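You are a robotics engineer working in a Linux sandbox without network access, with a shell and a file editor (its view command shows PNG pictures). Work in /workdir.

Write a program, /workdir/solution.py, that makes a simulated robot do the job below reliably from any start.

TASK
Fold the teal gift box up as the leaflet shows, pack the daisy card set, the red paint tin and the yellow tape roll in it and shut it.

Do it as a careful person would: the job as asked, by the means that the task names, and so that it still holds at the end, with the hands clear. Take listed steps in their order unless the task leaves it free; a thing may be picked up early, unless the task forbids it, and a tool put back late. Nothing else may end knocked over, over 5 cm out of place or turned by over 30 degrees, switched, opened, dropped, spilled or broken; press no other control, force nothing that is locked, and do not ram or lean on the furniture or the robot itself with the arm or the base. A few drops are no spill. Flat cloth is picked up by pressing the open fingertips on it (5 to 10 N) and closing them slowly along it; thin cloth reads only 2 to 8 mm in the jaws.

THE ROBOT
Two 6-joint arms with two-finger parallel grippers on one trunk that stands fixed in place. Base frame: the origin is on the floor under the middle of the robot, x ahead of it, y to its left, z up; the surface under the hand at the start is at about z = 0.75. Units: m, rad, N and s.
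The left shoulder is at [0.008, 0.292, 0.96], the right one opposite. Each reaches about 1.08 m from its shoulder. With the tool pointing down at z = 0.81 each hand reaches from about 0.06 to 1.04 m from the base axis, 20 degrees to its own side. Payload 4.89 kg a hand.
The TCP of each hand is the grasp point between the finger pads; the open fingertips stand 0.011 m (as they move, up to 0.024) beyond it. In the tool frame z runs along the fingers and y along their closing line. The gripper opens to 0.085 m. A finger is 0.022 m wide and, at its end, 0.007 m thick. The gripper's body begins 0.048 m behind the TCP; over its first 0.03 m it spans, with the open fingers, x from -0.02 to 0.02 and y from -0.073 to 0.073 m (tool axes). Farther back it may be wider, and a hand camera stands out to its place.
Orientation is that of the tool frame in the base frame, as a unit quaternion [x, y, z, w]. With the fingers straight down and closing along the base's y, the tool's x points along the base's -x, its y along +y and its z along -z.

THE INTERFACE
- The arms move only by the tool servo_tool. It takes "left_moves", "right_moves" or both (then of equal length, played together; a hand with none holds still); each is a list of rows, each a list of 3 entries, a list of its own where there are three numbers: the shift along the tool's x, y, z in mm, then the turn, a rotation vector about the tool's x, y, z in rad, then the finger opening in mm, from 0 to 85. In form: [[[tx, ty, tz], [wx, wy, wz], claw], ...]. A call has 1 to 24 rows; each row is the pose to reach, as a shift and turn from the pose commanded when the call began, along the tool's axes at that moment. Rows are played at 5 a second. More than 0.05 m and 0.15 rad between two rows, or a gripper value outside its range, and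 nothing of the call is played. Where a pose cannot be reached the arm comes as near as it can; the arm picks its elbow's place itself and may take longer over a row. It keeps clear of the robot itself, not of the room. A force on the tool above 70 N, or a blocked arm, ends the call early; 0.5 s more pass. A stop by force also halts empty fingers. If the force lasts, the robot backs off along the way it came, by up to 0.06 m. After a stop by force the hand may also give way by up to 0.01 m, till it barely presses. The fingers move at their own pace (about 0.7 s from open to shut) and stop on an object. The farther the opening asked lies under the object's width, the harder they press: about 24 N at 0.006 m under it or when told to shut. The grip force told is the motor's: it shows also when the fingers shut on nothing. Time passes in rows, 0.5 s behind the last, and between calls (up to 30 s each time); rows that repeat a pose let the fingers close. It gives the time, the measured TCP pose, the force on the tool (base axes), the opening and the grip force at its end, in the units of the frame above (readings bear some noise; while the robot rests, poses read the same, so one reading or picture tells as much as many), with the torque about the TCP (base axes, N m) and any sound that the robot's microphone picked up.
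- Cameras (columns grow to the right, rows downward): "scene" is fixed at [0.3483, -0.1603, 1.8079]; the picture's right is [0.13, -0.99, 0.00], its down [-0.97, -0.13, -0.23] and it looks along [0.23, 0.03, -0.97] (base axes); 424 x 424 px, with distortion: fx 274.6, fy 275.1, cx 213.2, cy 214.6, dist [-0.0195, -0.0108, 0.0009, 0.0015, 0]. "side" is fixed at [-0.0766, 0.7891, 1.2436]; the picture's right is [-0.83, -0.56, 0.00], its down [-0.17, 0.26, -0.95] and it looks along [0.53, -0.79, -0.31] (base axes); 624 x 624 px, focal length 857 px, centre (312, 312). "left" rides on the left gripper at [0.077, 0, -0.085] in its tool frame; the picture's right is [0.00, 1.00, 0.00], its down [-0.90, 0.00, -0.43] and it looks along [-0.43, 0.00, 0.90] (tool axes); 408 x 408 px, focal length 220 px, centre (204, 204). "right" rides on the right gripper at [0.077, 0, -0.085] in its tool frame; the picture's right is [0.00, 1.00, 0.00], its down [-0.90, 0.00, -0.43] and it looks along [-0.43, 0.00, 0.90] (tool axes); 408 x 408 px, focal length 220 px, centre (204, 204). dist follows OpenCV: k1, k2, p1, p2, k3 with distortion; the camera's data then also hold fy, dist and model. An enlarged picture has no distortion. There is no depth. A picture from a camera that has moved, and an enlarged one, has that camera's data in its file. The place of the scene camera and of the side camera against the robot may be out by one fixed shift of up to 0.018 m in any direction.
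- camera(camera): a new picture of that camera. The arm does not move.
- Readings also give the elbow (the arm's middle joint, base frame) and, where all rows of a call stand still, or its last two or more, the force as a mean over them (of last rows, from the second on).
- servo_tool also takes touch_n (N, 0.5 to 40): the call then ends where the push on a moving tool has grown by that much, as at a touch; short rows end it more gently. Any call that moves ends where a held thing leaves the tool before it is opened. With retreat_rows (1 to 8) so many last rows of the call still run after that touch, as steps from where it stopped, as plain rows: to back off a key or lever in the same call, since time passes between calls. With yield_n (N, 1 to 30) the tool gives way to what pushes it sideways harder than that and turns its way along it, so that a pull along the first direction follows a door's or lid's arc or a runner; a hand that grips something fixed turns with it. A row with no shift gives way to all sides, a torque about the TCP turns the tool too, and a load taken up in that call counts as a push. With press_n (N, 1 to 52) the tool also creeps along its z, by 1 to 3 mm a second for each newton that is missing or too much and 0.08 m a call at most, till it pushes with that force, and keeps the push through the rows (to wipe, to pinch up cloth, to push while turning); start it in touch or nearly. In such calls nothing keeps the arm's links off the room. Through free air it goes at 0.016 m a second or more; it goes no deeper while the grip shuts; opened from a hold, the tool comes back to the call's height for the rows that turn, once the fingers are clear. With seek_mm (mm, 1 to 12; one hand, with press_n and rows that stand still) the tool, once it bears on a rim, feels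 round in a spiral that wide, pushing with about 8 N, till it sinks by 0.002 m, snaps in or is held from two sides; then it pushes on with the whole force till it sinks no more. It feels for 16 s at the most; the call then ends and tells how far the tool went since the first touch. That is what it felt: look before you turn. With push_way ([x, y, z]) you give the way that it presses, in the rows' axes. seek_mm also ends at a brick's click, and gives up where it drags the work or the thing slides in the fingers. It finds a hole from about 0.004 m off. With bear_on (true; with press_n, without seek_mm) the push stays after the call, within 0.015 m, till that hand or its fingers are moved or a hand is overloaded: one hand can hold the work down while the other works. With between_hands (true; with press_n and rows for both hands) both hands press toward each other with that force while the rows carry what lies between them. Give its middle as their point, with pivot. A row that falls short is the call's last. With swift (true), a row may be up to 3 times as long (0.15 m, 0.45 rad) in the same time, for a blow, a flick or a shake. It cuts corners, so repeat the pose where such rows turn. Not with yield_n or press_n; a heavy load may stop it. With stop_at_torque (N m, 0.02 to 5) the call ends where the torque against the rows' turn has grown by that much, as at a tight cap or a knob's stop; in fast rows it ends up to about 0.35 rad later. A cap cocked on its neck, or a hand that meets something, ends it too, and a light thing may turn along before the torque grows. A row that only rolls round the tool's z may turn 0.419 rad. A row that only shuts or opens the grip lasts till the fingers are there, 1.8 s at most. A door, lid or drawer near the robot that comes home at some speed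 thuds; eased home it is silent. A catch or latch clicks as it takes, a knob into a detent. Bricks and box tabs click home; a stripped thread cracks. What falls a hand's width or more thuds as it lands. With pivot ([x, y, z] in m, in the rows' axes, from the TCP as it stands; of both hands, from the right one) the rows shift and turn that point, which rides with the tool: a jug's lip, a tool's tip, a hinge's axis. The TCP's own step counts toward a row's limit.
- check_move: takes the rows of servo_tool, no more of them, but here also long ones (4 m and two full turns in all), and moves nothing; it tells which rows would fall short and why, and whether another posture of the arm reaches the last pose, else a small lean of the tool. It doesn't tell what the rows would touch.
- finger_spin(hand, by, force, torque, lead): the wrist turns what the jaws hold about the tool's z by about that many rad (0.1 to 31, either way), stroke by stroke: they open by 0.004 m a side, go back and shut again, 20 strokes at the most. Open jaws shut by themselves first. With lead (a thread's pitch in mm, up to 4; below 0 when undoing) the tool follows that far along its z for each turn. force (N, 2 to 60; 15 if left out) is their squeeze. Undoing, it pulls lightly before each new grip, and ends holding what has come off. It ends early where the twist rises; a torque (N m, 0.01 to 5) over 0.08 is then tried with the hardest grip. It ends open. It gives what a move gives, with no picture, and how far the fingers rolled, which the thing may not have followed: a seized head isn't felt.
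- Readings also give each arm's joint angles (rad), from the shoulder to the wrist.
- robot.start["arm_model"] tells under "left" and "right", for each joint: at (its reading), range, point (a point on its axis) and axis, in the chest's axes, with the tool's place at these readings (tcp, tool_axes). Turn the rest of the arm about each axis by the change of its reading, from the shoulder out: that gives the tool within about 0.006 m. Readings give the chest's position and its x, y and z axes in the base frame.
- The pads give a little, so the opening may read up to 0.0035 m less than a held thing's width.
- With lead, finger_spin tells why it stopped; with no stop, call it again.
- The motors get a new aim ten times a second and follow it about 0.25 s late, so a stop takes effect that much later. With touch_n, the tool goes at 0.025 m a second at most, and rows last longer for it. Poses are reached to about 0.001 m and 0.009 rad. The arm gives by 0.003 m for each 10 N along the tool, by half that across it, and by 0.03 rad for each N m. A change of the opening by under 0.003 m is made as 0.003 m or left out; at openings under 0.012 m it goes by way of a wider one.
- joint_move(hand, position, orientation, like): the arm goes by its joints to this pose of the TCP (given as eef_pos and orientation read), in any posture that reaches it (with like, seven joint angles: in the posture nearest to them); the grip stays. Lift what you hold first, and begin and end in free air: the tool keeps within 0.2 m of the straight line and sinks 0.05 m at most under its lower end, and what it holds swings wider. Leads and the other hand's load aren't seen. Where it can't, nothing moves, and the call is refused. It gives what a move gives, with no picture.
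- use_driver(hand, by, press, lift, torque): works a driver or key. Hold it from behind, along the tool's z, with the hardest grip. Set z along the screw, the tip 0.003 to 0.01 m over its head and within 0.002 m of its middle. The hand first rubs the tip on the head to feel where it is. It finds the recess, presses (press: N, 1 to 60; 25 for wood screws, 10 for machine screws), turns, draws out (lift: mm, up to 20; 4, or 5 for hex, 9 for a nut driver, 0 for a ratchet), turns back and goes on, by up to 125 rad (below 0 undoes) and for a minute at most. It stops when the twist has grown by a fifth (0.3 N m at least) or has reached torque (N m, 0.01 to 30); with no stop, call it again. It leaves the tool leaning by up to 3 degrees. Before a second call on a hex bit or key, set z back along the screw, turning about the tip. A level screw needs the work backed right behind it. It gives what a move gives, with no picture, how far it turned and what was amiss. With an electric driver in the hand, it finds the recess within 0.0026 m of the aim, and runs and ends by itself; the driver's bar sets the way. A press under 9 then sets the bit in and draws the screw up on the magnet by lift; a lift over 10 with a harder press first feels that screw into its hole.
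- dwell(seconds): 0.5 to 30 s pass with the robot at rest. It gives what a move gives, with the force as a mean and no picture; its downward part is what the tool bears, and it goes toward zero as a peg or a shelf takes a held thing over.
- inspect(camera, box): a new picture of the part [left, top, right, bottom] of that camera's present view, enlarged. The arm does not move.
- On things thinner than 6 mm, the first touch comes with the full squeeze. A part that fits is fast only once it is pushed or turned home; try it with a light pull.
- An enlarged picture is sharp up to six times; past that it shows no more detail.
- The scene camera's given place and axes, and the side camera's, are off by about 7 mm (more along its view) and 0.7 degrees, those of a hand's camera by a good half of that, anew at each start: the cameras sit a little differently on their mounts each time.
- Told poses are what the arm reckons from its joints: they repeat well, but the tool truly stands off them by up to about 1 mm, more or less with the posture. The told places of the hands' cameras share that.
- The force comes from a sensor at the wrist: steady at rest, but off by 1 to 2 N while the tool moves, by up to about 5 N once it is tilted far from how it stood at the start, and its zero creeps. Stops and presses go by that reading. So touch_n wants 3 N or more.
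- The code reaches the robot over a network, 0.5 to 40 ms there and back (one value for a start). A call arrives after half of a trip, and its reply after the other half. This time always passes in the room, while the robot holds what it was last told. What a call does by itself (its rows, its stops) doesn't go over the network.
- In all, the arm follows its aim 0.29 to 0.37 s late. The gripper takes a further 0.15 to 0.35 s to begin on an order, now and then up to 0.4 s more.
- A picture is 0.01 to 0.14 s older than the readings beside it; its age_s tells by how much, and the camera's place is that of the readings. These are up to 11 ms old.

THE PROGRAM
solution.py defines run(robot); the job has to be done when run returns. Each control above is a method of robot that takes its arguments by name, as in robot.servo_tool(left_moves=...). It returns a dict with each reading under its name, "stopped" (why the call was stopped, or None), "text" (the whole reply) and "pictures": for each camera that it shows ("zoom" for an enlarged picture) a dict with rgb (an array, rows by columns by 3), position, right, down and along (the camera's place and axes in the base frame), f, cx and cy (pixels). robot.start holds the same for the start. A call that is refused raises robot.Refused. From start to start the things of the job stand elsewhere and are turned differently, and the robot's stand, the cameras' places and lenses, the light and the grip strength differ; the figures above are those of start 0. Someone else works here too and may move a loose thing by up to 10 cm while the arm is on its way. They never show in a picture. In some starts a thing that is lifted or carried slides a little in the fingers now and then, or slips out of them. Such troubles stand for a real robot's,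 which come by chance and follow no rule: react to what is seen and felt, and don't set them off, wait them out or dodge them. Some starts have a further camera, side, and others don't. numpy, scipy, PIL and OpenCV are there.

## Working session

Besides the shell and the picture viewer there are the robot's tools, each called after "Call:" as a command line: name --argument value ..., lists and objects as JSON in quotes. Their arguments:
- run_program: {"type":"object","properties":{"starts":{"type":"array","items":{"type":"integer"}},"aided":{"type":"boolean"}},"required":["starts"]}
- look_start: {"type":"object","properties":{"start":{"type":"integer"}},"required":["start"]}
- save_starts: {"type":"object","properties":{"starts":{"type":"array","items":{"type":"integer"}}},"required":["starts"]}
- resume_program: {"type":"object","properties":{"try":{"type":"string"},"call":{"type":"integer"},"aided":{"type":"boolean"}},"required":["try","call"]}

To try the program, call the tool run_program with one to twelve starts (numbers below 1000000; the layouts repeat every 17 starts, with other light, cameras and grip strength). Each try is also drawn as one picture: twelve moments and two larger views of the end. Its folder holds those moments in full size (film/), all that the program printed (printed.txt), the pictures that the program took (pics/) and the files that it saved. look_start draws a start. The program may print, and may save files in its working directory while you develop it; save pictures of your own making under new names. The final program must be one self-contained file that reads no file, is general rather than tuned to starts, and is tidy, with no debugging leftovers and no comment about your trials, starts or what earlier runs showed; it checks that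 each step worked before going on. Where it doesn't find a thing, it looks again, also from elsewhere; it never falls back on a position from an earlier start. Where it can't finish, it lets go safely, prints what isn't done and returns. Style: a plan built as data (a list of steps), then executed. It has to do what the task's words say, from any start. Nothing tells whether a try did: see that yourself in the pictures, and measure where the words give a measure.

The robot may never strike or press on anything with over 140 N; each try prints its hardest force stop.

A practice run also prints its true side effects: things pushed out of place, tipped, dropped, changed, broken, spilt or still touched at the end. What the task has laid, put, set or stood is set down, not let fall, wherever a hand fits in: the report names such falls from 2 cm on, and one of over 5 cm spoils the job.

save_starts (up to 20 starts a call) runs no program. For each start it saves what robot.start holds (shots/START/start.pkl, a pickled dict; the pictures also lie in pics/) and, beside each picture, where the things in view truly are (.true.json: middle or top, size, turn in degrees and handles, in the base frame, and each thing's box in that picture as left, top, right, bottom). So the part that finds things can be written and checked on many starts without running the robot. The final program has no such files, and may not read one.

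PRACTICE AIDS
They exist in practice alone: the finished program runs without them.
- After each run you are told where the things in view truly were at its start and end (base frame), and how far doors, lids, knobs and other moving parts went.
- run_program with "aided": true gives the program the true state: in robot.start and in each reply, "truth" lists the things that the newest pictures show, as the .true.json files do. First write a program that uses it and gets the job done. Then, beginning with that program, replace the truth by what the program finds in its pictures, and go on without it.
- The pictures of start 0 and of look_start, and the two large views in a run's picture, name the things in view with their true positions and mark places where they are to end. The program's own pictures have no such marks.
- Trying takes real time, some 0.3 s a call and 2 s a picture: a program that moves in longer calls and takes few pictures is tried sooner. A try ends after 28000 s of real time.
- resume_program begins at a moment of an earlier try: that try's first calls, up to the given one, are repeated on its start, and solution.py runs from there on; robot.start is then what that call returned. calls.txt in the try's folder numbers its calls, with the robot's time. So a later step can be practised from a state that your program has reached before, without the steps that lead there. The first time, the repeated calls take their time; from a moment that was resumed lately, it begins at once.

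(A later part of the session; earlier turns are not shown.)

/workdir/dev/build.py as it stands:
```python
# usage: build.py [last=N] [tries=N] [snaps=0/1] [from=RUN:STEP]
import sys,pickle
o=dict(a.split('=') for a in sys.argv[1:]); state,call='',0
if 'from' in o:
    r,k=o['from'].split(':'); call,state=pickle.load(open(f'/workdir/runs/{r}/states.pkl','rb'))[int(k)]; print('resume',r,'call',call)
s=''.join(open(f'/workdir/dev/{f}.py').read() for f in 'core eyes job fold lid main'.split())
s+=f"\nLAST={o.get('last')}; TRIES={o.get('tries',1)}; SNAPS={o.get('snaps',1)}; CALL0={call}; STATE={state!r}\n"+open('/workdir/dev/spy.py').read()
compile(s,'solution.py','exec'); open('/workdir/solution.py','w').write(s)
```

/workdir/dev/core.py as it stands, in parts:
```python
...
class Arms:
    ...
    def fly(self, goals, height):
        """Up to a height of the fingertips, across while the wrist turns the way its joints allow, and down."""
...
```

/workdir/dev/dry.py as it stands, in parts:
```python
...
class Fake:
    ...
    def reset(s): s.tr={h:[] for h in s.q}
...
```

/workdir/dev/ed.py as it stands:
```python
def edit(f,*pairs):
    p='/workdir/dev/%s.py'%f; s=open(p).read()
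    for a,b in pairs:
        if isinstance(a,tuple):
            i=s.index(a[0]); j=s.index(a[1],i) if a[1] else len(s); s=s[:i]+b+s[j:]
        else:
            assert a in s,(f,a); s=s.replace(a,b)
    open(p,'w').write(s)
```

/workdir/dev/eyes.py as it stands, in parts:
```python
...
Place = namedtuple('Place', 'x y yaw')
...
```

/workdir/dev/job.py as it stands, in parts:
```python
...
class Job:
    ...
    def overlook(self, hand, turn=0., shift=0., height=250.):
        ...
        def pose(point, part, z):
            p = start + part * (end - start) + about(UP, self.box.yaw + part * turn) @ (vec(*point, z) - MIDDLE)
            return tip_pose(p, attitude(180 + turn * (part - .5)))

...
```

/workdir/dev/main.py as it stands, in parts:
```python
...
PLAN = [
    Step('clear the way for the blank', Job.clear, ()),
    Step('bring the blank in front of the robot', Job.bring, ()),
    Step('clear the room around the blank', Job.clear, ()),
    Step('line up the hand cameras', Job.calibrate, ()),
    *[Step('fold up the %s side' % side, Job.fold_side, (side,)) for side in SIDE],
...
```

Call:
run_program --starts '[8,11,12,16,1,3]' --aided true

```text
start 8: the program ran to its end; ended at 787 s after 405 calls; force stops 0; side effects: none; picture: runs/050_start8/film.png
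truly, at the start (base frame, m): teal gift box middle [0.67, -0.156, 0.751], turned -78.0 degrees; daisy card set middle [0.43, -0.248, 0.759], turned 90.0 degrees; teal gift box inside top [0.671, -0.155, 0.753], turned -78.0 degrees; red paint tin middle [0.669, 0.002, 0.76], turned 12.0 degrees; yellow tape roll middle [0.315, -0.401, 0.759], turned 11.0 degrees; teal gift box left side middle [0.646, -0.047, 0.751], turned to 0.0 degrees (shut 90.0, open 0.0); teal gift box left back ear middle [0.732, -0.029, 0.751], turned to 0.0 degrees (shut 90.0, open 0.0); teal gift box left front ear middle [0.559, -0.067, 0.751], turned to 0.0 degrees (shut 90.0, open 0.0); teal gift box left lid wing middle [0.818, -0.02, 0.751], turned to 0.0 degrees (shut 90.0, open 0.0); teal gift box back wall middle [0.756, -0.137, 0.751], turned to -0.0 degrees (shut 90.0, open 0.0); teal gift box front wall middle [0.583, -0.174, 0.751], turned to -0.0 degrees (shut 90.0, open 0.0); teal gift box wall top middle [0.562, -0.179, 0.751], turned to -0.0 degrees (shut 90.0, open 0.0); teal gift box inner wall middle [0.54, -0.184, 0.751], turned to 0.0 degrees (shut 90.0, open 0.0); teal gift box lid middle [0.837, -0.119, 0.751], turned to 0.0 degrees (shut 90.0, open 0.0); teal gift box right front ear middle [0.606, -0.282, 0.751], turned to 0.0 degrees (shut 90.0, open 0.0); teal gift box lid flap middle [0.914, -0.102, 0.751], turned to 0.0 degrees (shut 90.0, open 0.0)
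truly, at the end (base frame, m): teal gift box middle [0.562, 0.052, 0.751], turned -2.0 degrees; daisy card set middle [0.519, 0.054, 0.762], turned 88.0 degrees; teal gift box inside top [0.562, 0.053, 0.753], turned -2.0 degrees; red paint tin middle [0.599, 0.077, 0.763], turned -1.0 degrees; yellow tape roll middle [0.329, -0.401, 0.759], turned 12.0 degrees; teal gift box lid flap middle [0.567, 0.248, 0.873], turned to 48.3 degrees (shut 90.0, open 0.0); teal gift box left lid wing middle [0.481, 0.194, 0.829], turned to 101.3 degrees (shut 90.0, open 0.0); teal gift box lid middle [0.566, 0.199, 0.817], turned to 0.5 degrees (shut 90.0, open 0.0); teal gift box right lid wing middle [0.649, 0.19, 0.829], turned to 101.5 degrees (shut 90.0, open 0.0); teal gift box back wall middle [0.564, 0.135, 0.764], turned to 39.8 degrees (shut 90.0, open 0.0); teal gift box left back ear middle [0.493, 0.121, 0.77], turned to 84.6 degrees (shut 90.0, open 0.0); teal gift box right back ear middle [0.633, 0.118, 0.77], turned to 84.6 degrees (shut 90.0, open 0.0); teal gift box left side middle [0.47, 0.054, 0.771], turned to 89.5 degrees (shut 90.0, open 0.0); leaflet middle [0.782, -0.545, 0.883], turned -98.0 degrees; teal gift box left front ear middle [0.492, -0.012, 0.771], turned to 89.5 degrees (shut 90.0, open 0.0); teal gift box wall top middle [0.56, -0.014, 0.79], turned to 89.6 degrees (shut 90.0, open 0.0)
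truly, parts that move: teal gift box left side turns from 90 (shut) to 0 (open) degrees: 0 at the start, 0 to 161.5 on the way, 89.5 at the end; teal gift box left back ear turns from 90 (shut) to 0 (open) degrees: 0 at the start, -78.9 to 155.7 on the way, 84.6 at the end; teal gift box left front ear turns from 90 (shut) to 0 (open) degrees: 0 at the start, -78.9 to 155.1 on the way, 89.5 at the end; teal gift box left lid wing turns from 90 (shut) to 0 (open) degrees: 0 at the start, -0.1 to 172 on the way, 101.3 at the end; teal gift box back wall turns from 90 (shut) to 0 (open) degrees: -0 at the start, -0.2 to 89.7 on the way, 39.8 at the end; teal gift box front wall turns from 90 (shut) to 0 (open) degrees: -0 at the start, -0 to 90.8 on the way, 89.2 at the end; teal gift box wall top turns from 90 (shut) to 0 (open) degrees: -0 at the start, -0 to 93.7 on the way, 89.6 at the end; teal gift box inner wall turns from 90 (shut) to 0 (open) degrees: 0 at the start, 0 to 123.3 on the way, 89.3 at the end
FAILED 20 pack the yellow tape roll the yellow tape roll could not be picked up

start 11: the program ran to its end; ended at 755 s after 379 calls; force stops 0; side effects: none; picture: runs/050_start11/film.png
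truly, at the start (base frame, m): teal gift box middle [0.436, -0.357, 0.751], turned -26.0 degrees; daisy card set middle [0.527, 0.064, 0.759], turned 21.0 degrees; teal gift box inside top [0.437, -0.355, 0.753], turned -26.0 degrees; red paint tin middle [0.643, -0.051, 0.76], turned -84.0 degrees; yellow tape roll middle [0.434, -0.007, 0.759], turned 119.0 degrees; teal gift box right front ear middle [0.497, -0.485, 0.751], turned to 0.0 degrees (shut 90.0, open 0.0); teal gift box front wall middle [0.398, -0.436, 0.751], turned to -0.0 degrees (shut 90.0, open 0.0); teal gift box wall top middle [0.388, -0.457, 0.751], turned to -0.0 degrees (shut 90.0, open 0.0); teal gift box inner wall middle [0.379, -0.476, 0.751], turned to 0.0 degrees (shut 90.0, open 0.0); teal gift box right side middle [0.536, -0.405, 0.751], turned to 0.0 degrees (shut 90.0, open 0.0); teal gift box right back ear middle [0.574, -0.326, 0.751], turned to 0.0 degrees (shut 90.0, open 0.0); teal gift box back wall middle [0.475, -0.277, 0.751], turned to -0.0 degrees (shut 90.0, open 0.0); teal gift box left front ear middle [0.298, -0.389, 0.751], turned to 0.0 degrees (shut 90.0, open 0.0); teal gift box left side middle [0.337, -0.309, 0.751], turned to 0.0 degrees (shut 90.0, open 0.0); teal gift box left back ear middle [0.375, -0.23, 0.751], turned to 0.0 degrees (shut 90.0, open 0.0); teal gift box right lid wing middle [0.603, -0.244, 0.751], turned to 0.0 degrees (shut 90.0, open 0.0)
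truly, at the end (base frame, m): teal gift box middle [0.561, 0.041, 0.751], turned -1.0 degrees; daisy card set middle [0.52, 0.041, 0.762], turned -91.0 degrees; teal gift box inside top [0.561, 0.043, 0.753], turned -1.0 degrees; red paint tin middle [0.599, 0.068, 0.763], turned 0.0 degrees; yellow tape roll middle [0.6, 0.014, 0.762], turned 14.0 degrees; teal gift box left back ear middle [0.492, 0.108, 0.77], turned to 89.2 degrees (shut 90.0, open 0.0); teal gift box back wall middle [0.562, 0.111, 0.771], turned to 86.5 degrees (shut 90.0, open 0.0); teal gift box right back ear middle [0.632, 0.106, 0.771], turned to 89.2 degrees (shut 90.0, open 0.0); teal gift box lid middle [0.561, 0.048, 0.791], turned to 91.8 degrees (shut 90.0, open 0.0); teal gift box left lid wing middle [0.477, 0.046, 0.778], turned to 100.5 degrees (shut 90.0, open 0.0); teal gift box left side middle [0.47, 0.042, 0.771], turned to 89.6 degrees (shut 90.0, open 0.0); leaflet middle [0.845, -0.46, 0.883], turned -97.0 degrees
truly, parts that move: teal gift box right front ear turns from 90 (shut) to 0 (open) degrees: 0 at the start, -78.9 to 155 on the way, 89.4 at the end; teal gift box front wall turns from 90 (shut) to 0 (open) degrees: -0 at the start, -0 to 90.8 on the way, 89.2 at the end; teal gift box wall top turns from 90 (shut) to 0 (open) degrees: -0 at the start, -0.1 to 94.3 on the way, 89.6 at the end; teal gift box inner wall turns from 90 (shut) to 0 (open) degrees: 0 at the start, 0 to 122.1 on the way, 89.3 at the end; teal gift box right side turns from 90 (shut) to 0 (open) degrees: 0 at the start, 0 to 160.9 on the way, 88.9 at the end; teal gift box right back ear turns from 90 (shut) to 0 (open) degrees: 0 at the start, -78.9 to 153.1 on the way, 89.2 at the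 end; teal gift box back wall turns from 90 (shut) to 0 (open) degrees: -0 at the start, -0.3 to 90.7 on the way, 86.5 at the end; teal gift box left front ear turns from 90 (shut) to 0 (open) degrees: 0 at the start, -78.9 to 154.6 on the way, 89.5 at the end

start 12: the program ran to its end; ended at 736 s after 370 calls; force stops 0; side effects: none; picture: runs/050_start12/film.png
truly, at the start (base frame, m): teal gift box middle [0.532, -0.197, 0.751], turned -67.0 degrees; daisy card set middle [0.401, 0.045, 0.759], turned 25.0 degrees; teal gift box inside top [0.533, -0.196, 0.753], turned -67.0 degrees; red paint tin middle [0.642, 0.051, 0.76], turned -36.0 degrees; yellow tape roll middle [0.447, -0.442, 0.759], turned 108.0 degrees; teal gift box left back ear middle [0.569, -0.061, 0.751], turned to 0.0 degrees (shut 90.0, open 0.0); teal gift box left lid wing middle [0.652, -0.036, 0.751], turned to 0.0 degrees (shut 90.0, open 0.0); teal gift box left side middle [0.488, -0.095, 0.751], turned to 0.0 degrees (shut 90.0, open 0.0); leaflet middle [0.802, -0.533, 0.883], turned -98.0 degrees; teal gift box back wall middle [0.613, -0.162, 0.751], turned to -0.0 degrees (shut 90.0, open 0.0); teal gift box lid middle [0.689, -0.13, 0.751], turned to 0.0 degrees (shut 90.0, open 0.0); teal gift box left front ear middle [0.406, -0.13, 0.751], turned to 0.0 degrees (shut 90.0, open 0.0); teal gift box right front ear middle [0.493, -0.334, 0.751], turned to 0.0 degrees (shut 90.0, open 0.0); teal gift box lid flap middle [0.761, -0.099, 0.751], turned to 0.0 degrees (shut 90.0, open 0.0); teal gift box right side middle [0.575, -0.299, 0.751], turned to 0.0 degrees (shut 90.0, open 0.0); teal gift box front wall middle [0.45, -0.232, 0.751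], turned to -0.0 degrees (shut 90.0, open 0.0)
truly, at the end (base frame, m): teal gift box middle [0.557, 0.036, 0.751], turned -3.0 degrees; daisy card set middle [0.515, 0.037, 0.762], turned -93.0 degrees; teal gift box inside top [0.557, 0.038, 0.753], turned -3.0 degrees; red paint tin middle [0.594, 0.061, 0.763], turned -3.0 degrees; yellow tape roll middle [0.594, 0.014, 0.762], turned -146.0 degrees; teal gift box left back ear middle [0.49, 0.106, 0.771], turned to 89.2 degrees (shut 90.0, open 0.0); teal gift box back wall middle [0.561, 0.106, 0.771], turned to 86.8 degrees (shut 90.0, open 0.0); leaflet middle [0.802, -0.533, 0.883], turned -98.0 degrees; teal gift box right back ear middle [0.63, 0.098, 0.771], turned to 89.2 degrees (shut 90.0, open 0.0); teal gift box lid middle [0.557, 0.043, 0.788], turned to 94.7 degrees (shut 90.0, open 0.0); teal gift box left lid wing middle [0.473, 0.045, 0.774], turned to 100.6 degrees (shut 90.0, open 0.0); teal gift box left side middle [0.465, 0.041, 0.771], turned to 89.4 degrees (shut 90.0, open 0.0)
truly, parts that move: teal gift box left back ear turns from 90 (shut) to 0 (open) degrees: 0 at the start, -78.9 to 156.4 on the way, 89.2 at the end; teal gift box left lid wing turns from 90 (shut) to 0 (open) degrees: 0 at the start, 0 to 172 on the way, 100.6 at the end; teal gift box left side turns from 90 (shut) to 0 (open) degrees: 0 at the start, 0 to 161.5 on the way, 89.4 at the end; teal gift box back wall turns from 90 (shut) to 0 (open) degrees: -0 at the start, -0.2 to 90.7 on the way, 86.8 at the end; teal gift box lid turns from 90 (shut) to 0 (open) degrees: 0 at the start, 0 to 94.7 on the way, 94.7 at the end; teal gift box left front ear turns from 90 (shut) to 0 (open) degrees: 0 at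 the start, -78.9 to 152.7 on the way, 89.5 at the end; teal gift box right front ear turns from 90 (shut) to 0 (open) degrees: 0 at the start, -78.9 to 152.3 on the way, 89.5 at the end; teal gift box lid flap turns from 90 (shut) to 0 (open) degrees: 0 at the start, -1.8 to 96.3 on the way, 84.5 at the end

start 16: the program ran to its end; ended at 785 s after 398 calls; force stops 0; side effects: none; picture: runs/050_start16/film.png
truly, at the start (base frame, m): teal gift box middle [0.702, -0.173, 0.752], turned 69.0 degrees; daisy card set middle [0.31, -0.058, 0.759], turned 67.0 degrees; teal gift box inside top [0.7, -0.173, 0.753], turned 69.0 degrees; red paint tin middle [0.565, 0.074, 0.76], turned 65.0 degrees; yellow tape roll middle [0.414, -0.316, 0.759], turned 158.0 degrees; teal gift box left back ear middle [0.581, -0.246, 0.752], turned to 0.0 degrees (shut 90.0, open 0.0); teal gift box left lid wing middle [0.503, -0.207, 0.752], turned to 0.0 degrees (shut 90.0, open 0.0); teal gift box right lid wing middle [0.575, -0.018, 0.752], turned to 0.0 degrees (shut 90.0, open 0.0); teal gift box left side middle [0.663, -0.277, 0.752], turned to -0.0 degrees (shut 90.0, open 0.0); teal gift box right back ear middle [0.659, -0.039, 0.752], turned to 0.0 degrees (shut 90.0, open 0.0); teal gift box lid flap middle [0.468, -0.085, 0.752], turned to 0.0 degrees (shut 90.0, open 0.0); teal gift box lid middle [0.541, -0.113, 0.752], turned to 0.0 degrees (shut 90.0, open 0.0); teal gift box back wall middle [0.619, -0.142, 0.752], turned to -0.0 degrees (shut 90.0, open 0.0); teal gift box left front ear middle [0.746, -0.308, 0.752], turned to 0.0 degrees (shut 90.0, open 0.0); teal gift box right side middle [0.741, -0.07, 0.752], turned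 to -0.0 degrees (shut 90.0, open 0.0); leaflet middle [0.811, -0.533, 0.883], turned -105.0 degrees
truly, at the end (base frame, m): teal gift box middle [0.561, 0.046, 0.751], turned 0.0 degrees; daisy card set middle [0.519, 0.048, 0.762], turned 90.0 degrees; teal gift box inside top [0.561, 0.048, 0.753], turned 0.0 degrees; red paint tin middle [0.597, 0.073, 0.763], turned 0.0 degrees; yellow tape roll middle [0.599, 0.02, 0.762], turned -114.0 degrees; teal gift box left back ear middle [0.491, 0.112, 0.771], turned to 89.2 degrees (shut 90.0, open 0.0); teal gift box back wall middle [0.561, 0.116, 0.771], turned to 86.8 degrees (shut 90.0, open 0.0); teal gift box right back ear middle [0.631, 0.112, 0.77], turned to 89.2 degrees (shut 90.0, open 0.0); leaflet middle [0.811, -0.533, 0.883], turned -105.0 degrees; teal gift box lid middle [0.561, 0.053, 0.788], turned to 94.1 degrees (shut 90.0, open 0.0); teal gift box left lid wing middle [0.476, 0.051, 0.775], turned to 100.3 degrees (shut 90.0, open 0.0); teal gift box left side middle [0.469, 0.046, 0.771], turned to 89.1 degrees (shut 90.0, open 0.0)
truly, parts that move: teal gift box left back ear turns from 90 (shut) to 0 (open) degrees: 0 at the start, -78.9 to 152.6 on the way, 89.2 at the end; teal gift box left lid wing turns from 90 (shut) to 0 (open) degrees: 0 at the start, 0 to 171.3 on the way, 100.3 at the end; teal gift box right lid wing turns from 90 (shut) to 0 (open) degrees: 0 at the start, 0 to 168.1 on the way, 98.5 at the end; teal gift box left side turns from 90 (shut) to 0 (open) degrees: -0 at the start, -0 to 161.5 on the way, 89.1 at the end; teal gift box right back ear turns from 90 (shut) to 0 (open) degrees: 0 at the start, -78.7 to 155.8 on the way, 89.2 at the end; teal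 gift box lid flap turns from 90 (shut) to 0 (open) degrees: 0 at the start, -1.1 to 107.6 on the way, 85.1 at the end; teal gift box lid turns from 90 (shut) to 0 (open) degrees: 0 at the start, -0.1 to 94.1 on the way, 94.1 at the end; teal gift box back wall turns from 90 (shut) to 0 (open) degrees: -0 at the start, -0.4 to 90.7 on the way, 86.8 at the end

start 1: the program ran to its end; ended at 578 s after 297 calls; force stops 0; side effects: none; picture: runs/050_start1/film.png
truly, at the start (base frame, m): teal gift box middle [0.388, -0.232, 0.751], turned 147.0 degrees; daisy card set middle [0.602, 0.002, 0.759], turned -171.0 degrees; teal gift box inside top [0.387, -0.233, 0.753], turned 147.0 degrees; red paint tin middle [0.7, 0.017, 0.76], turned 66.0 degrees; yellow tape roll middle [0.699, -0.16, 0.759], turned 113.0 degrees; leaflet middle [0.808, -0.433, 0.883], turned -102.0 degrees; teal gift box left back ear middle [0.434, -0.365, 0.751], turned to 0.0 degrees (shut 90.0, open 0.0); teal gift box left lid wing middle [0.379, -0.433, 0.751], turned to 0.0 degrees (shut 90.0, open 0.0); teal gift box left side middle [0.481, -0.291, 0.751], turned to 0.0 degrees (shut 90.0, open 0.0); teal gift box inner wall middle [0.46, -0.12, 0.751], turned to 0.0 degrees (shut 90.0, open 0.0); teal gift box wall top middle [0.448, -0.139, 0.751], turned to -0.0 degrees (shut 90.0, open 0.0); teal gift box left front ear middle [0.529, -0.216, 0.751], turned to 0.0 degrees (shut 90.0, open 0.0); teal gift box back wall middle [0.341, -0.306, 0.751], turned to -0.0 degrees (shut 90.0, open 0.0); teal gift box lid middle [0.296, -0.376, 0.751], turned to 0.0 degrees (shut 90.0, open 0.0); teal gift box front wall middle [0.436, -0.157, 0.751], turned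 to -0.0 degrees (shut 90.0, open 0.0); teal gift box right front ear middle [0.343, -0.097, 0.751], turned to 0.0 degrees (shut 90.0, open 0.0)
truly, at the end (base frame, m): teal gift box middle [0.565, 0.043, 0.751], turned 6.0 degrees; daisy card set middle [0.434, 0.47, 0.759], turned -180.0 degrees; teal gift box inside top [0.565, 0.044, 0.753], turned 6.0 degrees; red paint tin middle [0.435, 0.575, 0.76], turned 0.0 degrees; yellow tape roll middle [0.45, -0.6, 0.759], turned 105.0 degrees; teal gift box left lid wing middle [0.449, 0.18, 0.82], turned to 0.0 degrees (shut 90.0, open 0.0); teal gift box wall top middle [0.572, -0.023, 0.789], turned to 91.0 degrees (shut 90.0, open 0.0); teal gift box inner wall middle [0.572, -0.019, 0.771], turned to 87.9 degrees (shut 90.0, open 0.0); teal gift box front wall middle [0.573, -0.026, 0.771], turned to 89.2 degrees (shut 90.0, open 0.0); teal gift box right side middle [0.657, 0.052, 0.771], turned to 89.1 degrees (shut 90.0, open 0.0); teal gift box back wall middle [0.556, 0.126, 0.763], turned to 38.1 degrees (shut 90.0, open 0.0); teal gift box left side middle [0.474, 0.033, 0.771], turned to 89.2 degrees (shut 90.0, open 0.0); teal gift box right front ear middle [0.64, -0.016, 0.771], turned to 89.5 degrees (shut 90.0, open 0.0); teal gift box right back ear middle [0.628, 0.118, 0.771], turned to 83.9 degrees (shut 90.0, open 0.0); teal gift box left front ear middle [0.504, -0.03, 0.771], turned to 89.5 degrees (shut 90.0, open 0.0); teal gift box left back ear middle [0.488, 0.103, 0.771], turned to 84.0 degrees (shut 90.0, open 0.0)
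truly, parts that move: teal gift box left back ear turns from 90 (shut) to 0 (open) degrees: 0 at the start, -78.9 to 154.7 on the way, 84 at the end; teal gift box left lid wing turns from 90 (shut) to 0 (open) degrees: 0 at the start, 0 to 0 on the way, 0 at the end; teal gift box left side turns from 90 (shut) to 0 (open) degrees: 0 at the start, 0 to 161.4 on the way, 89.2 at the end; teal gift box inner wall turns from 90 (shut) to 0 (open) degrees: 0 at the start, 0 to 123.4 on the way, 87.9 at the end; teal gift box wall top turns from 90 (shut) to 0 (open) degrees: -0 at the start, -0 to 95.2 on the way, 91 at the end; teal gift box left front ear turns from 90 (shut) to 0 (open) degrees: 0 at the start, -78.9 to 151.7 on the way, 89.5 at the end; teal gift box back wall turns from 90 (shut) to 0 (open) degrees: -0 at the start, -0.3 to 86.6 on the way, 38.1 at the end; teal gift box lid turns from 90 (shut) to 0 (open) degrees: 0 at the start, 0 to 13.7 on the way, 3.9 at the end
FAILED 13 bend the left wing a hand was stopped on its way: out of reach

start 3: the program ran to its end; ended at 522 s after 271 calls; force stops 0; side effects: none; picture: runs/050_start3/film.png
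truly, at the start (base frame, m): teal gift box middle [0.492, -0.118, 0.751], turned 72.0 degrees; daisy card set middle [0.457, 0.112, 0.759], turned 169.0 degrees; teal gift box inside top [0.491, -0.117, 0.753], turned 72.0 degrees; red paint tin middle [0.636, 0.155, 0.76], turned 167.0 degrees; yellow tape roll middle [0.534, -0.362, 0.759], turned 26.0 degrees; teal gift box left front ear middle [0.543, -0.25, 0.751], turned to 0.0 degrees (shut 90.0, open 0.0); teal gift box left side middle [0.458, -0.223, 0.751], turned to 0.0 degrees (shut 90.0, open 0.0); teal gift box right back ear middle [0.443, 0.014, 0.751], turned to 0.0 degrees (shut 90.0, open 0.0); teal gift box right side middle [0.526, -0.013, 0.751], turned to 0.0 degrees (shut 90.0, open 0.0); teal gift box wall top middle [0.598, -0.152, 0.751], turned to -0.0 degrees (shut 90.0, open 0.0); teal gift box front wall middle [0.576, -0.145, 0.751], turned to -0.0 degrees (shut 90.0, open 0.0); teal gift box inner wall middle [0.619, -0.159, 0.751], turned to 0.0 degrees (shut 90.0, open 0.0); teal gift box right front ear middle [0.611, -0.04, 0.751], turned to 0.0 degrees (shut 90.0, open 0.0); teal gift box right lid wing middle [0.358, 0.031, 0.751], turned to 0.0 degrees (shut 90.0, open 0.0); teal gift box left back ear middle [0.375, -0.196, 0.751], turned to 0.0 degrees (shut 90.0, open 0.0); teal gift box back wall middle [0.408, -0.091, 0.751], turned to -0.0 degrees (shut 90.0, open 0.0)
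truly, at the end (base frame, m): teal gift box middle [0.564, 0.045, 0.751], turned 5.0 degrees; daisy card set middle [0.43, 0.47, 0.759], turned 180.0 degrees; teal gift box inside top [0.563, 0.047, 0.753], turned 5.0 degrees; red paint tin middle [0.431, 0.574, 0.76], turned 180.0 degrees; yellow tape roll middle [0.534, -0.362, 0.759], turned 26.0 degrees; teal gift box left lid wing middle [0.45, 0.185, 0.819], turned to 0.1 degrees (shut 90.0, open 0.0); teal gift box wall top middle [0.569, -0.02, 0.79], turned to 89.3 degrees (shut 90.0, open 0.0); teal gift box inner wall middle [0.569, -0.017, 0.771], turned to 89.6 degrees (shut 90.0, open 0.0); teal gift box front wall middle [0.57, -0.024, 0.771], turned to 89.2 degrees (shut 90.0, open 0.0); teal gift box right side middle [0.655, 0.053, 0.771], turned to 89.6 degrees (shut 90.0, open 0.0); teal gift box back wall middle [0.556, 0.129, 0.764], turned to 39.7 degrees (shut 90.0, open 0.0); teal gift box left side middle [0.472, 0.037, 0.771], turned to 89.6 degrees (shut 90.0, open 0.0); teal gift box right front ear middle [0.637, -0.014, 0.771], turned to 89.5 degrees (shut 90.0, open 0.0); teal gift box right back ear middle [0.627, 0.119, 0.77], turned to 84.7 degrees (shut 90.0, open 0.0); teal gift box left front ear middle [0.502, -0.026, 0.771], turned to 89.5 degrees (shut 90.0, open 0.0); teal gift box left back ear middle [0.488, 0.106, 0.77], turned to 86.4 degrees (shut 90.0, open 0.0)
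truly, parts that move: teal gift box left front ear turns from 90 (shut) to 0 (open) degrees: 0 at the start, -78.9 to 153.1 on the way, 89.5 at the end; teal gift box left side turns from 90 (shut) to 0 (open) degrees: 0 at the start, 0 to 161.6 on the way, 89.6 at the end; teal gift box right back ear turns from 90 (shut) to 0 (open) degrees: 0 at the start, -78.9 to 156.6 on the way, 84.7 at the end; teal gift box right side turns from 90 (shut) to 0 (open) degrees: 0 at the start, 0 to 160.8 on the way, 89.6 at the end; teal gift box wall top turns from 90 (shut) to 0 (open) degrees: -0 at the start, -0 to 93.8 on the way, 89.3 at the end; teal gift box front wall turns from 90 (shut) to 0 (open) degrees: -0 at the start, -0 to 90.7 on the way, 89.2 at the end; teal gift box inner wall turns from 90 (shut) to 0 (open) degrees: 0 at the start, 0 to 124.5 on the way, 89.6 at the end; teal gift box right front ear turns from 90 (shut) to 0 (open) degrees: 0 at the start, -78.9 to 154.5 on the way, 89.5 at the end
FAILED 13 bend the left wing a hand was stopped on its way: out of reach
```

```bash
cd /workdir; sed -n '/STEP 20/,$p' runs/050_start8/notes.txt | cut -c1-170 | head -8; n=$(grep "STEP 20" runs/050_start8/notes.txt | grep -o '[0-9]*' | head -1); awk -v n=$n '$1>n+3 && $1<n+12' runs/050_start8/log.txt | sed 's/^\([0-9]*\).*|/\1/' | cut -c1-130; for s in 1 3; do grep "located" runs/050_start$s/notes.txt | cut -c1-45 | tr '\n' ' ' | sed 's/located//g; s/  */ /g; s/\] [A-Za-z][^[]*/] /g'; echo; sed -n '/STEP 13/,$p' runs/050_start$s/notes.txt | cut -c1-170 | head -3; done
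```

```text
[317 653s] STEP 20 pack the yellow tape roll
[322 661s]    see yellow True [ 314.2 -401.6    0. ] err[ -0.8  -0.6 -11. ] 
[330 674s]    see yellow True [ 318.7 -401.9  -26.6] err[ -1.3   0.1 -37.6] 
[333 678s]    see yellow True [ 319.3 -401.8  -45. ] err[ -0.7   0.2 -56. ] 
[341 691s]    see yellow True [ 319.  -404.2  -90. ] err[-0.  -0.2 73. ] 
[344 694s]    see yellow True [ 318.5 -404.1   -0. ] err[ -0.5  -0.1 -17. ] 
[352 708s]    see yellow True [ 322.6 -404.4  -90. ] err[-0.4 -0.4 73. ] 
[355 711s]    see yellow True [ 322.5 -403.9    0. ] err[ -0.5   0.1 -17. ] 
321 [ 320.  -402.   916.2] F[ 1.1 -0.4  0.7] w85.2 g0.1 q[-0.468, -0.592, 0.0, 2.569, 1.981, 1.574, -0.274]
323 [ 336.2 -401.5  822.1] F[0.3 0.4 0.1] w0.0 g22.1 q[-0.372, -0.14, 0.0, 2.604, 2.32, 1.639, -0.368]
324 [ 337.  -402.4  793.1] F[ 0.2 -0.3  0.6] w0.0 g22.6 q[-0.374, -0.026, 0.0, 2.637, 2.468, 1.639, -0.368]
325 [ 337.4 -402.5  793. ] F[0.  0.7 6.4] w0.0 g22.9 q[-0.374, -0.023, 0.0, 2.637, 2.471, 1.639, -0.37]
326 [ 382.1 -402.2  790.9] F[ 0.5  0.1 -0.1] w0.0 g22.5 q[-0.323, 0.093, 0.0, 2.522, 2.466, 1.632, -0.319]
327 [ 382.2 -402.2  821.4] F[ 0.5  0.3 -0.5] w0.0 g23.2 q[-0.325, -0.009, 0.0, 2.492, 2.337, 1.632, -0.319]
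328 [ 358.6 -401.   917. ] F[ 1.  -0.1  0.5] w85.2 g0.2 q[-0.398, -0.428, 0.0, 2.499, 2.072, 1.576, -0.199]
[75 142s] [595.9 100.5 135.8] [86 168s] [600.1 63.6 52.6] [95 189s] [573.9 47.4 3.1] [126 244s] [576.5 41.2 3.4] [133 258s] [575.6 43.3 3.4] [144 282s] [576.6 42.4 2.7] [154 306s] [574. 42.3 3.5] [161 321s] [573.7 42.3 3.4] [168 336s] [574.3 42. 3.5] [171 339s] [574.3 42. 3.5] [180 354s] [575. 40.5 3.6] [188 370s] [575.6 41.6 3.9] [195 385s] [575.2 41.4 3.9] [198 388s] [575.1 41.3 3.9] [220 436s] [574.2 45. 5.3] [250 485s] [568. 44.9 6. ] [265 522s] [567.2 42.6 6.6] [279 546s] [567.4 42.9 6.5] [286 561s] [566.7 42.6 6.3] 
[265 522s] STEP 13 bend the left wing
[266 526s]    TEXT left hand out of reach, approached as far as the arm can: row 19 (row 19: the arm would meet the robot's body; short by 0.009 m and 0.0 rad)
[267 527s]    TEXT left hand out of reach, approached as far as the arm can: row 1 (row 1: the arm would meet the robot's body; short by 0.009 m and 0.0 rad)
[52 95s] [602.9 51.9 68.1] [ [62 118s] [576.2 44.2 3.3] [98 180s] [576.6 44.2 3.5] [106 195s] [575.9 44.2 3.4] [116 219s] [576.6 43.7 2.9] [126 243s] [574.6 43.6 3.6] [134 259s] [573.8 43.4 3.5] [141 274s] [574.3 43.4 3.6] [144 277s] [574.2 43.4 3.6] [153 293s] [574.6 43.3 3.6] [161 309s] [575.3 43.5 3.7] [168 324s] [574.8 43.6 3.8] [171 327s] [574.8 43.6 3.8] [193 376s] [573.7 46.3 5.1] [224 427s] [566.5 46.6 5.3] [239 466s] [565.7 43.9 5.1] [253 490s] [565.2 46.2 5.1] [260 505s] [564.8 44.5 4.9] 
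[239 466s] STEP 13 bend the left wing
[240 470s]    TEXT left hand out of reach, approached as far as the arm can: row 19 (row 19: the arm would meet the robot's body; short by 0.004 m and 0.0 rad)
[241 471s]    TEXT left hand out of reach, approached as far as the arm can: row 1 (row 1: the arm would meet the robot's body; short by 0.005 m and 0.0 rad)
```

```bash
cd /workdir; for s in 11 12 16; do echo == $s; sed -n '/STEP 13/,$p' runs/050_start$s/notes.txt | grep -v "STEP\|share\|see \|located" | sed 's/ FW=89 IW=8[89]//; s/ [LR][BF]E=[0-9]*//g; s/ [LR]S=[0-9]*//g; s/ WT=9[01]//' | cut -c1-130; done
```

```text
== 11
[250 492s]    bent 3.2 BW=61 LLW=119 err[ 1.  -1.7  0.2]
[259 518s]    squeezed 6.0 BW=67 LLW=172 err[ 0.4 -1.5  0.7]
[266 535s]    bent 2.8 BW=61 RLW=119 err[-0.  -1.5  0.7]
[275 557s]    squeezed 6.0 BW=66 RLW=172 err[-0.  -1.5  0.7]
[281 574s]    bent 2.8 BW=33 L=3 LF=96 err[-0.2 -1.5  0.5]
[285 580s]    TEXT stopped in row 4 (right hand): the held thing left the tool; the commanded pose is now the measured one
[301 613s]    set 1.6 55.2 22.1 
[318 644s]    set 0.1 48.4 18.4 
[337 683s]    set -0.0 43.2 18.9 
[358 721s]    162 [0.5 0.4 3. ] BW=91 L=67 LF=49 LLW=101 RLW=94 err[0.5 4.9 0.5]
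[361 724s]    tucked [-0.5  8.1 -0.9] [ 1.7 -8.2  2.4] BW=86 L=77 LF=98 LLW=101 err[0.1 3.9 0.5]
[363 728s]    172 [-2.2  7.2  7.2] [ 1.4 -7.4  8.2] BW=85 L=83 LF=99 LLW=101 err[0.1 4.3 0.5]
[364 729s]    TEXT stopped in row 4 (left hand): the held thing left the tool; the commanded pose is now the measured one
[367 733s]    home [-0.2 -1.3  3.4] [ 1.3 13.5 42.8] BW=86 L=91 LF=88 LLW=100 RLW=93 err[-0.5  6.3  0.5]
[377 752s]    gap 0.0 
[379 755s]    end BW=86 L=92 LLW=100 err[ 0.5 -1.6  0.7]
== 12
[240 467s]    bent 3.2 BW=62 LLW=120 err[ 0.1 -2.2  0. ]
[249 493s]    squeezed 5.9 BW=67 LLW=172 err[-0.3 -2.4  0.1]
[255 509s]    bent 2.9 BW=62 RLW=120 err[-0.3 -2.2 -0.1]
[264 535s]    squeezed 5.9 BW=67 RLW=172 err[-0.3 -2.4 -0.3]
[270 552s]    bent 2.9 BW=32 L=4 LF=95 err[-0.3 -2.4 -0.3]
[274 558s]    TEXT stopped in row 4 (right hand): the held thing left the tool; the commanded pose is now the measured one
[290 591s]    set -0.2 54.7 20.5 
[308 623s]    set -0.1 48.4 20.1 
[327 658s]    set -1.2 43.9 20.7 
[350 702s]    162 [1.  0.2 3. ] BW=91 L=67 LF=49 LLW=101 RLW=102 err[1.2 3.9 0.2]
[353 706s]    tucked [0.5 7.4 0. ] [-1.4 -6.5  3.6] BW=86 L=77 LF=96 RLW=102 err[1.2 2.9 0.2]
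[355 710s]    172 [1.1 6.6 7.4] [-3.5 -4.9 12.5] BW=85 L=83 LF=96 RLW=101 err[1.2 2.9 0.2]
[356 711s]    TEXT stopped in row 6 (left hand): the held thing left the tool; the commanded pose is now the measured one
[359 715s]    home [-0.1 -1.7  4.3] [ 1.6 14.9 39.8] BW=87 L=94 LF=85 LLW=101 RLW=101 err[ 0.9  9.9 -0.2]
[367 731s]    gap 0.0 
[370 736s]    end BW=87 L=95 LLW=101 err[-0.2 -1.6 -0.1]
== 16
[269 515s]    bent 3.3 BW=62 LLW=120 err[ 0.4 -1.9 -0.5]
[278 540s]    squeezed 6.3 BW=68 LLW=171 err[-0.2 -1.7 -0.3]
[284 557s]    bent 3.3 BW=61 FW=89 IW=90 RLW=119 err[-0.6 -1.7 -0.3]
[293 583s]    squeezed 7.0 BW=68 FW=89 IW=90 RLW=168 err[-0.2 -1.7 -0.3]
[299 600s]    bent 3.0 BW=34 FW=89 IW=90 L=2 LF=96 err[-0.6 -1.7 -0.3]
[303 607s]    TEXT stopped in row 4 (right hand): the held thing left the tool; the commanded pose is now the measured one
[321 642s]    set -1.1 55.1 19.8 
[340 675s]    set -0.6 48.5 19.9 
[357 709s]    set 0.7 44.0 20.2 
[378 751s]    162 [1.3 1.  2.9] BW=91 FW=89 IW=90 L=65 LF=49 LLW=101 RLW=99 WT=89 err[0.1 5.1 0.2]
[381 755s]    tucked [-0.1  6.6  0.5] [ 2.4 -5.1  1.2] BW=87 FW=89 IW=90 L=74 LF=106 LLW=101 WT=89 err[0.1 4.4 0.2]
[383 758s]    172 [0.4 5.8 7.1] [-0.6 -3.5 10. ] BW=87 FW=89 IW=90 L=80 LF=108 LLW=101 WT=89 err[0.1 4.4 0.2]
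[385 762s]    TEXT stopped in row 3 (left hand): the held thing left the tool; the commanded pose is now the measured one
[387 763s]    home [-0.6 -0.9  2.8] [ 0.3 13.3 39.8] BW=87 FW=89 IW=90 L=93 LF=86 LLW=100 RLW=99 WT=89 err[0.1 5.4 0.2]
[396 781s]    gap 0.0 
[398 785s]    end BW=87 L=94 LLW=100 err[ 0.3 -0.8 -0.4]
```

```bash
cd /workdir; python3 - <<'EOF'
import sys; sys.path.insert(0,'/workdir/dev')
from ed import edit
edit('lid',("A.fly({'left': pose(0, 76, 45, 40)}, 930)","A.fly({'left': pose(0, 76, 50 - r, 42)}, 930)"),("pose(0, 76, 3, 40)","pose(0, 76, 3, 42)"),("(20, (62, 62))","(20, (67, 64))"),("pose(44, 52, 45, 28)","pose(44, 52, 45, 32)"))
EOF
python3 dev/build.py tries=2; cat > dev/dry3.py <<'EOF'
import sys
B=eval(sys.argv[1])
sys.argv=[0,'pass']; exec(open('/workdir/dev/dry.py').read())
note=lambda *a,**k:None; SPY=type("S",(),dict(error=lambda s:0))()
Job.view=lambda s,h:None; Job.locate=lambda s,h:(s.overlook(h),V)[1]; V=type("V",(),dict(shows=lambda *a:0,fold_angle=lambda *a:85))(); fit_outline=lambda v,f,p,*a:(p,1)
Job.view=lambda s,h:V
for b in B:
  F=Fake(); J=Job(F); J.box=Place(*b); o=[]
  for n,st in list(enumerate(PLAN))[4:]:
    if 'pack' in st.what: continue
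    st.skill(J,*st.args)
    for h,t in F.tr.items():
        t=np.array(t)
        if len(t) and (t[:,3].max()>2.62 or t[:,3].min()<.6 or t[:,7].max()>.001): o.append(f'{n}{h[0]} {t[:,3].min():.2f}..{t[:,3].max():.2f}@{t[:,3].argmax()}/{len(t)}'+' ERR'*int(t[:,7].max()>.001))
    F.reset()
  print(b,' | '.join(o))
EOF
python3 dev/dry3.py "[(560,45,6),(560,45,0),(585,40,-4),(585,40,3),(572,45,0)]"; python3 - <<'EOF'
import pickle,cv2,numpy as np
V=[v for v in pickle.load(open('/workdir/runs/050_start8/views.pkl','rb')) if v['n']==322][0]
im=V['pic']['rgb'][...,::-1]; cv2.imwrite('/tmp/m.png',cv2.resize(im[110:290,114:294].copy(),None,fx=2.5,fy=2.5))
EOF
```

```text
(560, 45, 6) 13l 1.72..2.73@18/67 | 14l 2.16..2.75@21/77 | 15l 1.34..2.70@0/63
(560, 45, 0) 5l 0.55..1.75@0/261 | 13l 1.72..2.69@18/67 | 14l 2.17..2.65@21/77
(585, 40, -4) 5l -0.04..1.67@0/261 ERR
(585, 40, 3) 5l 0.36..1.68@0/261 | 13l 1.64..2.65@18/67 | 14l 2.11..2.64@21/77
(572, 45, 0) 5l 0.44..1.72@0/261 | 13l 1.69..2.66@18/67 | 14l 2.15..2.62@21/77
```

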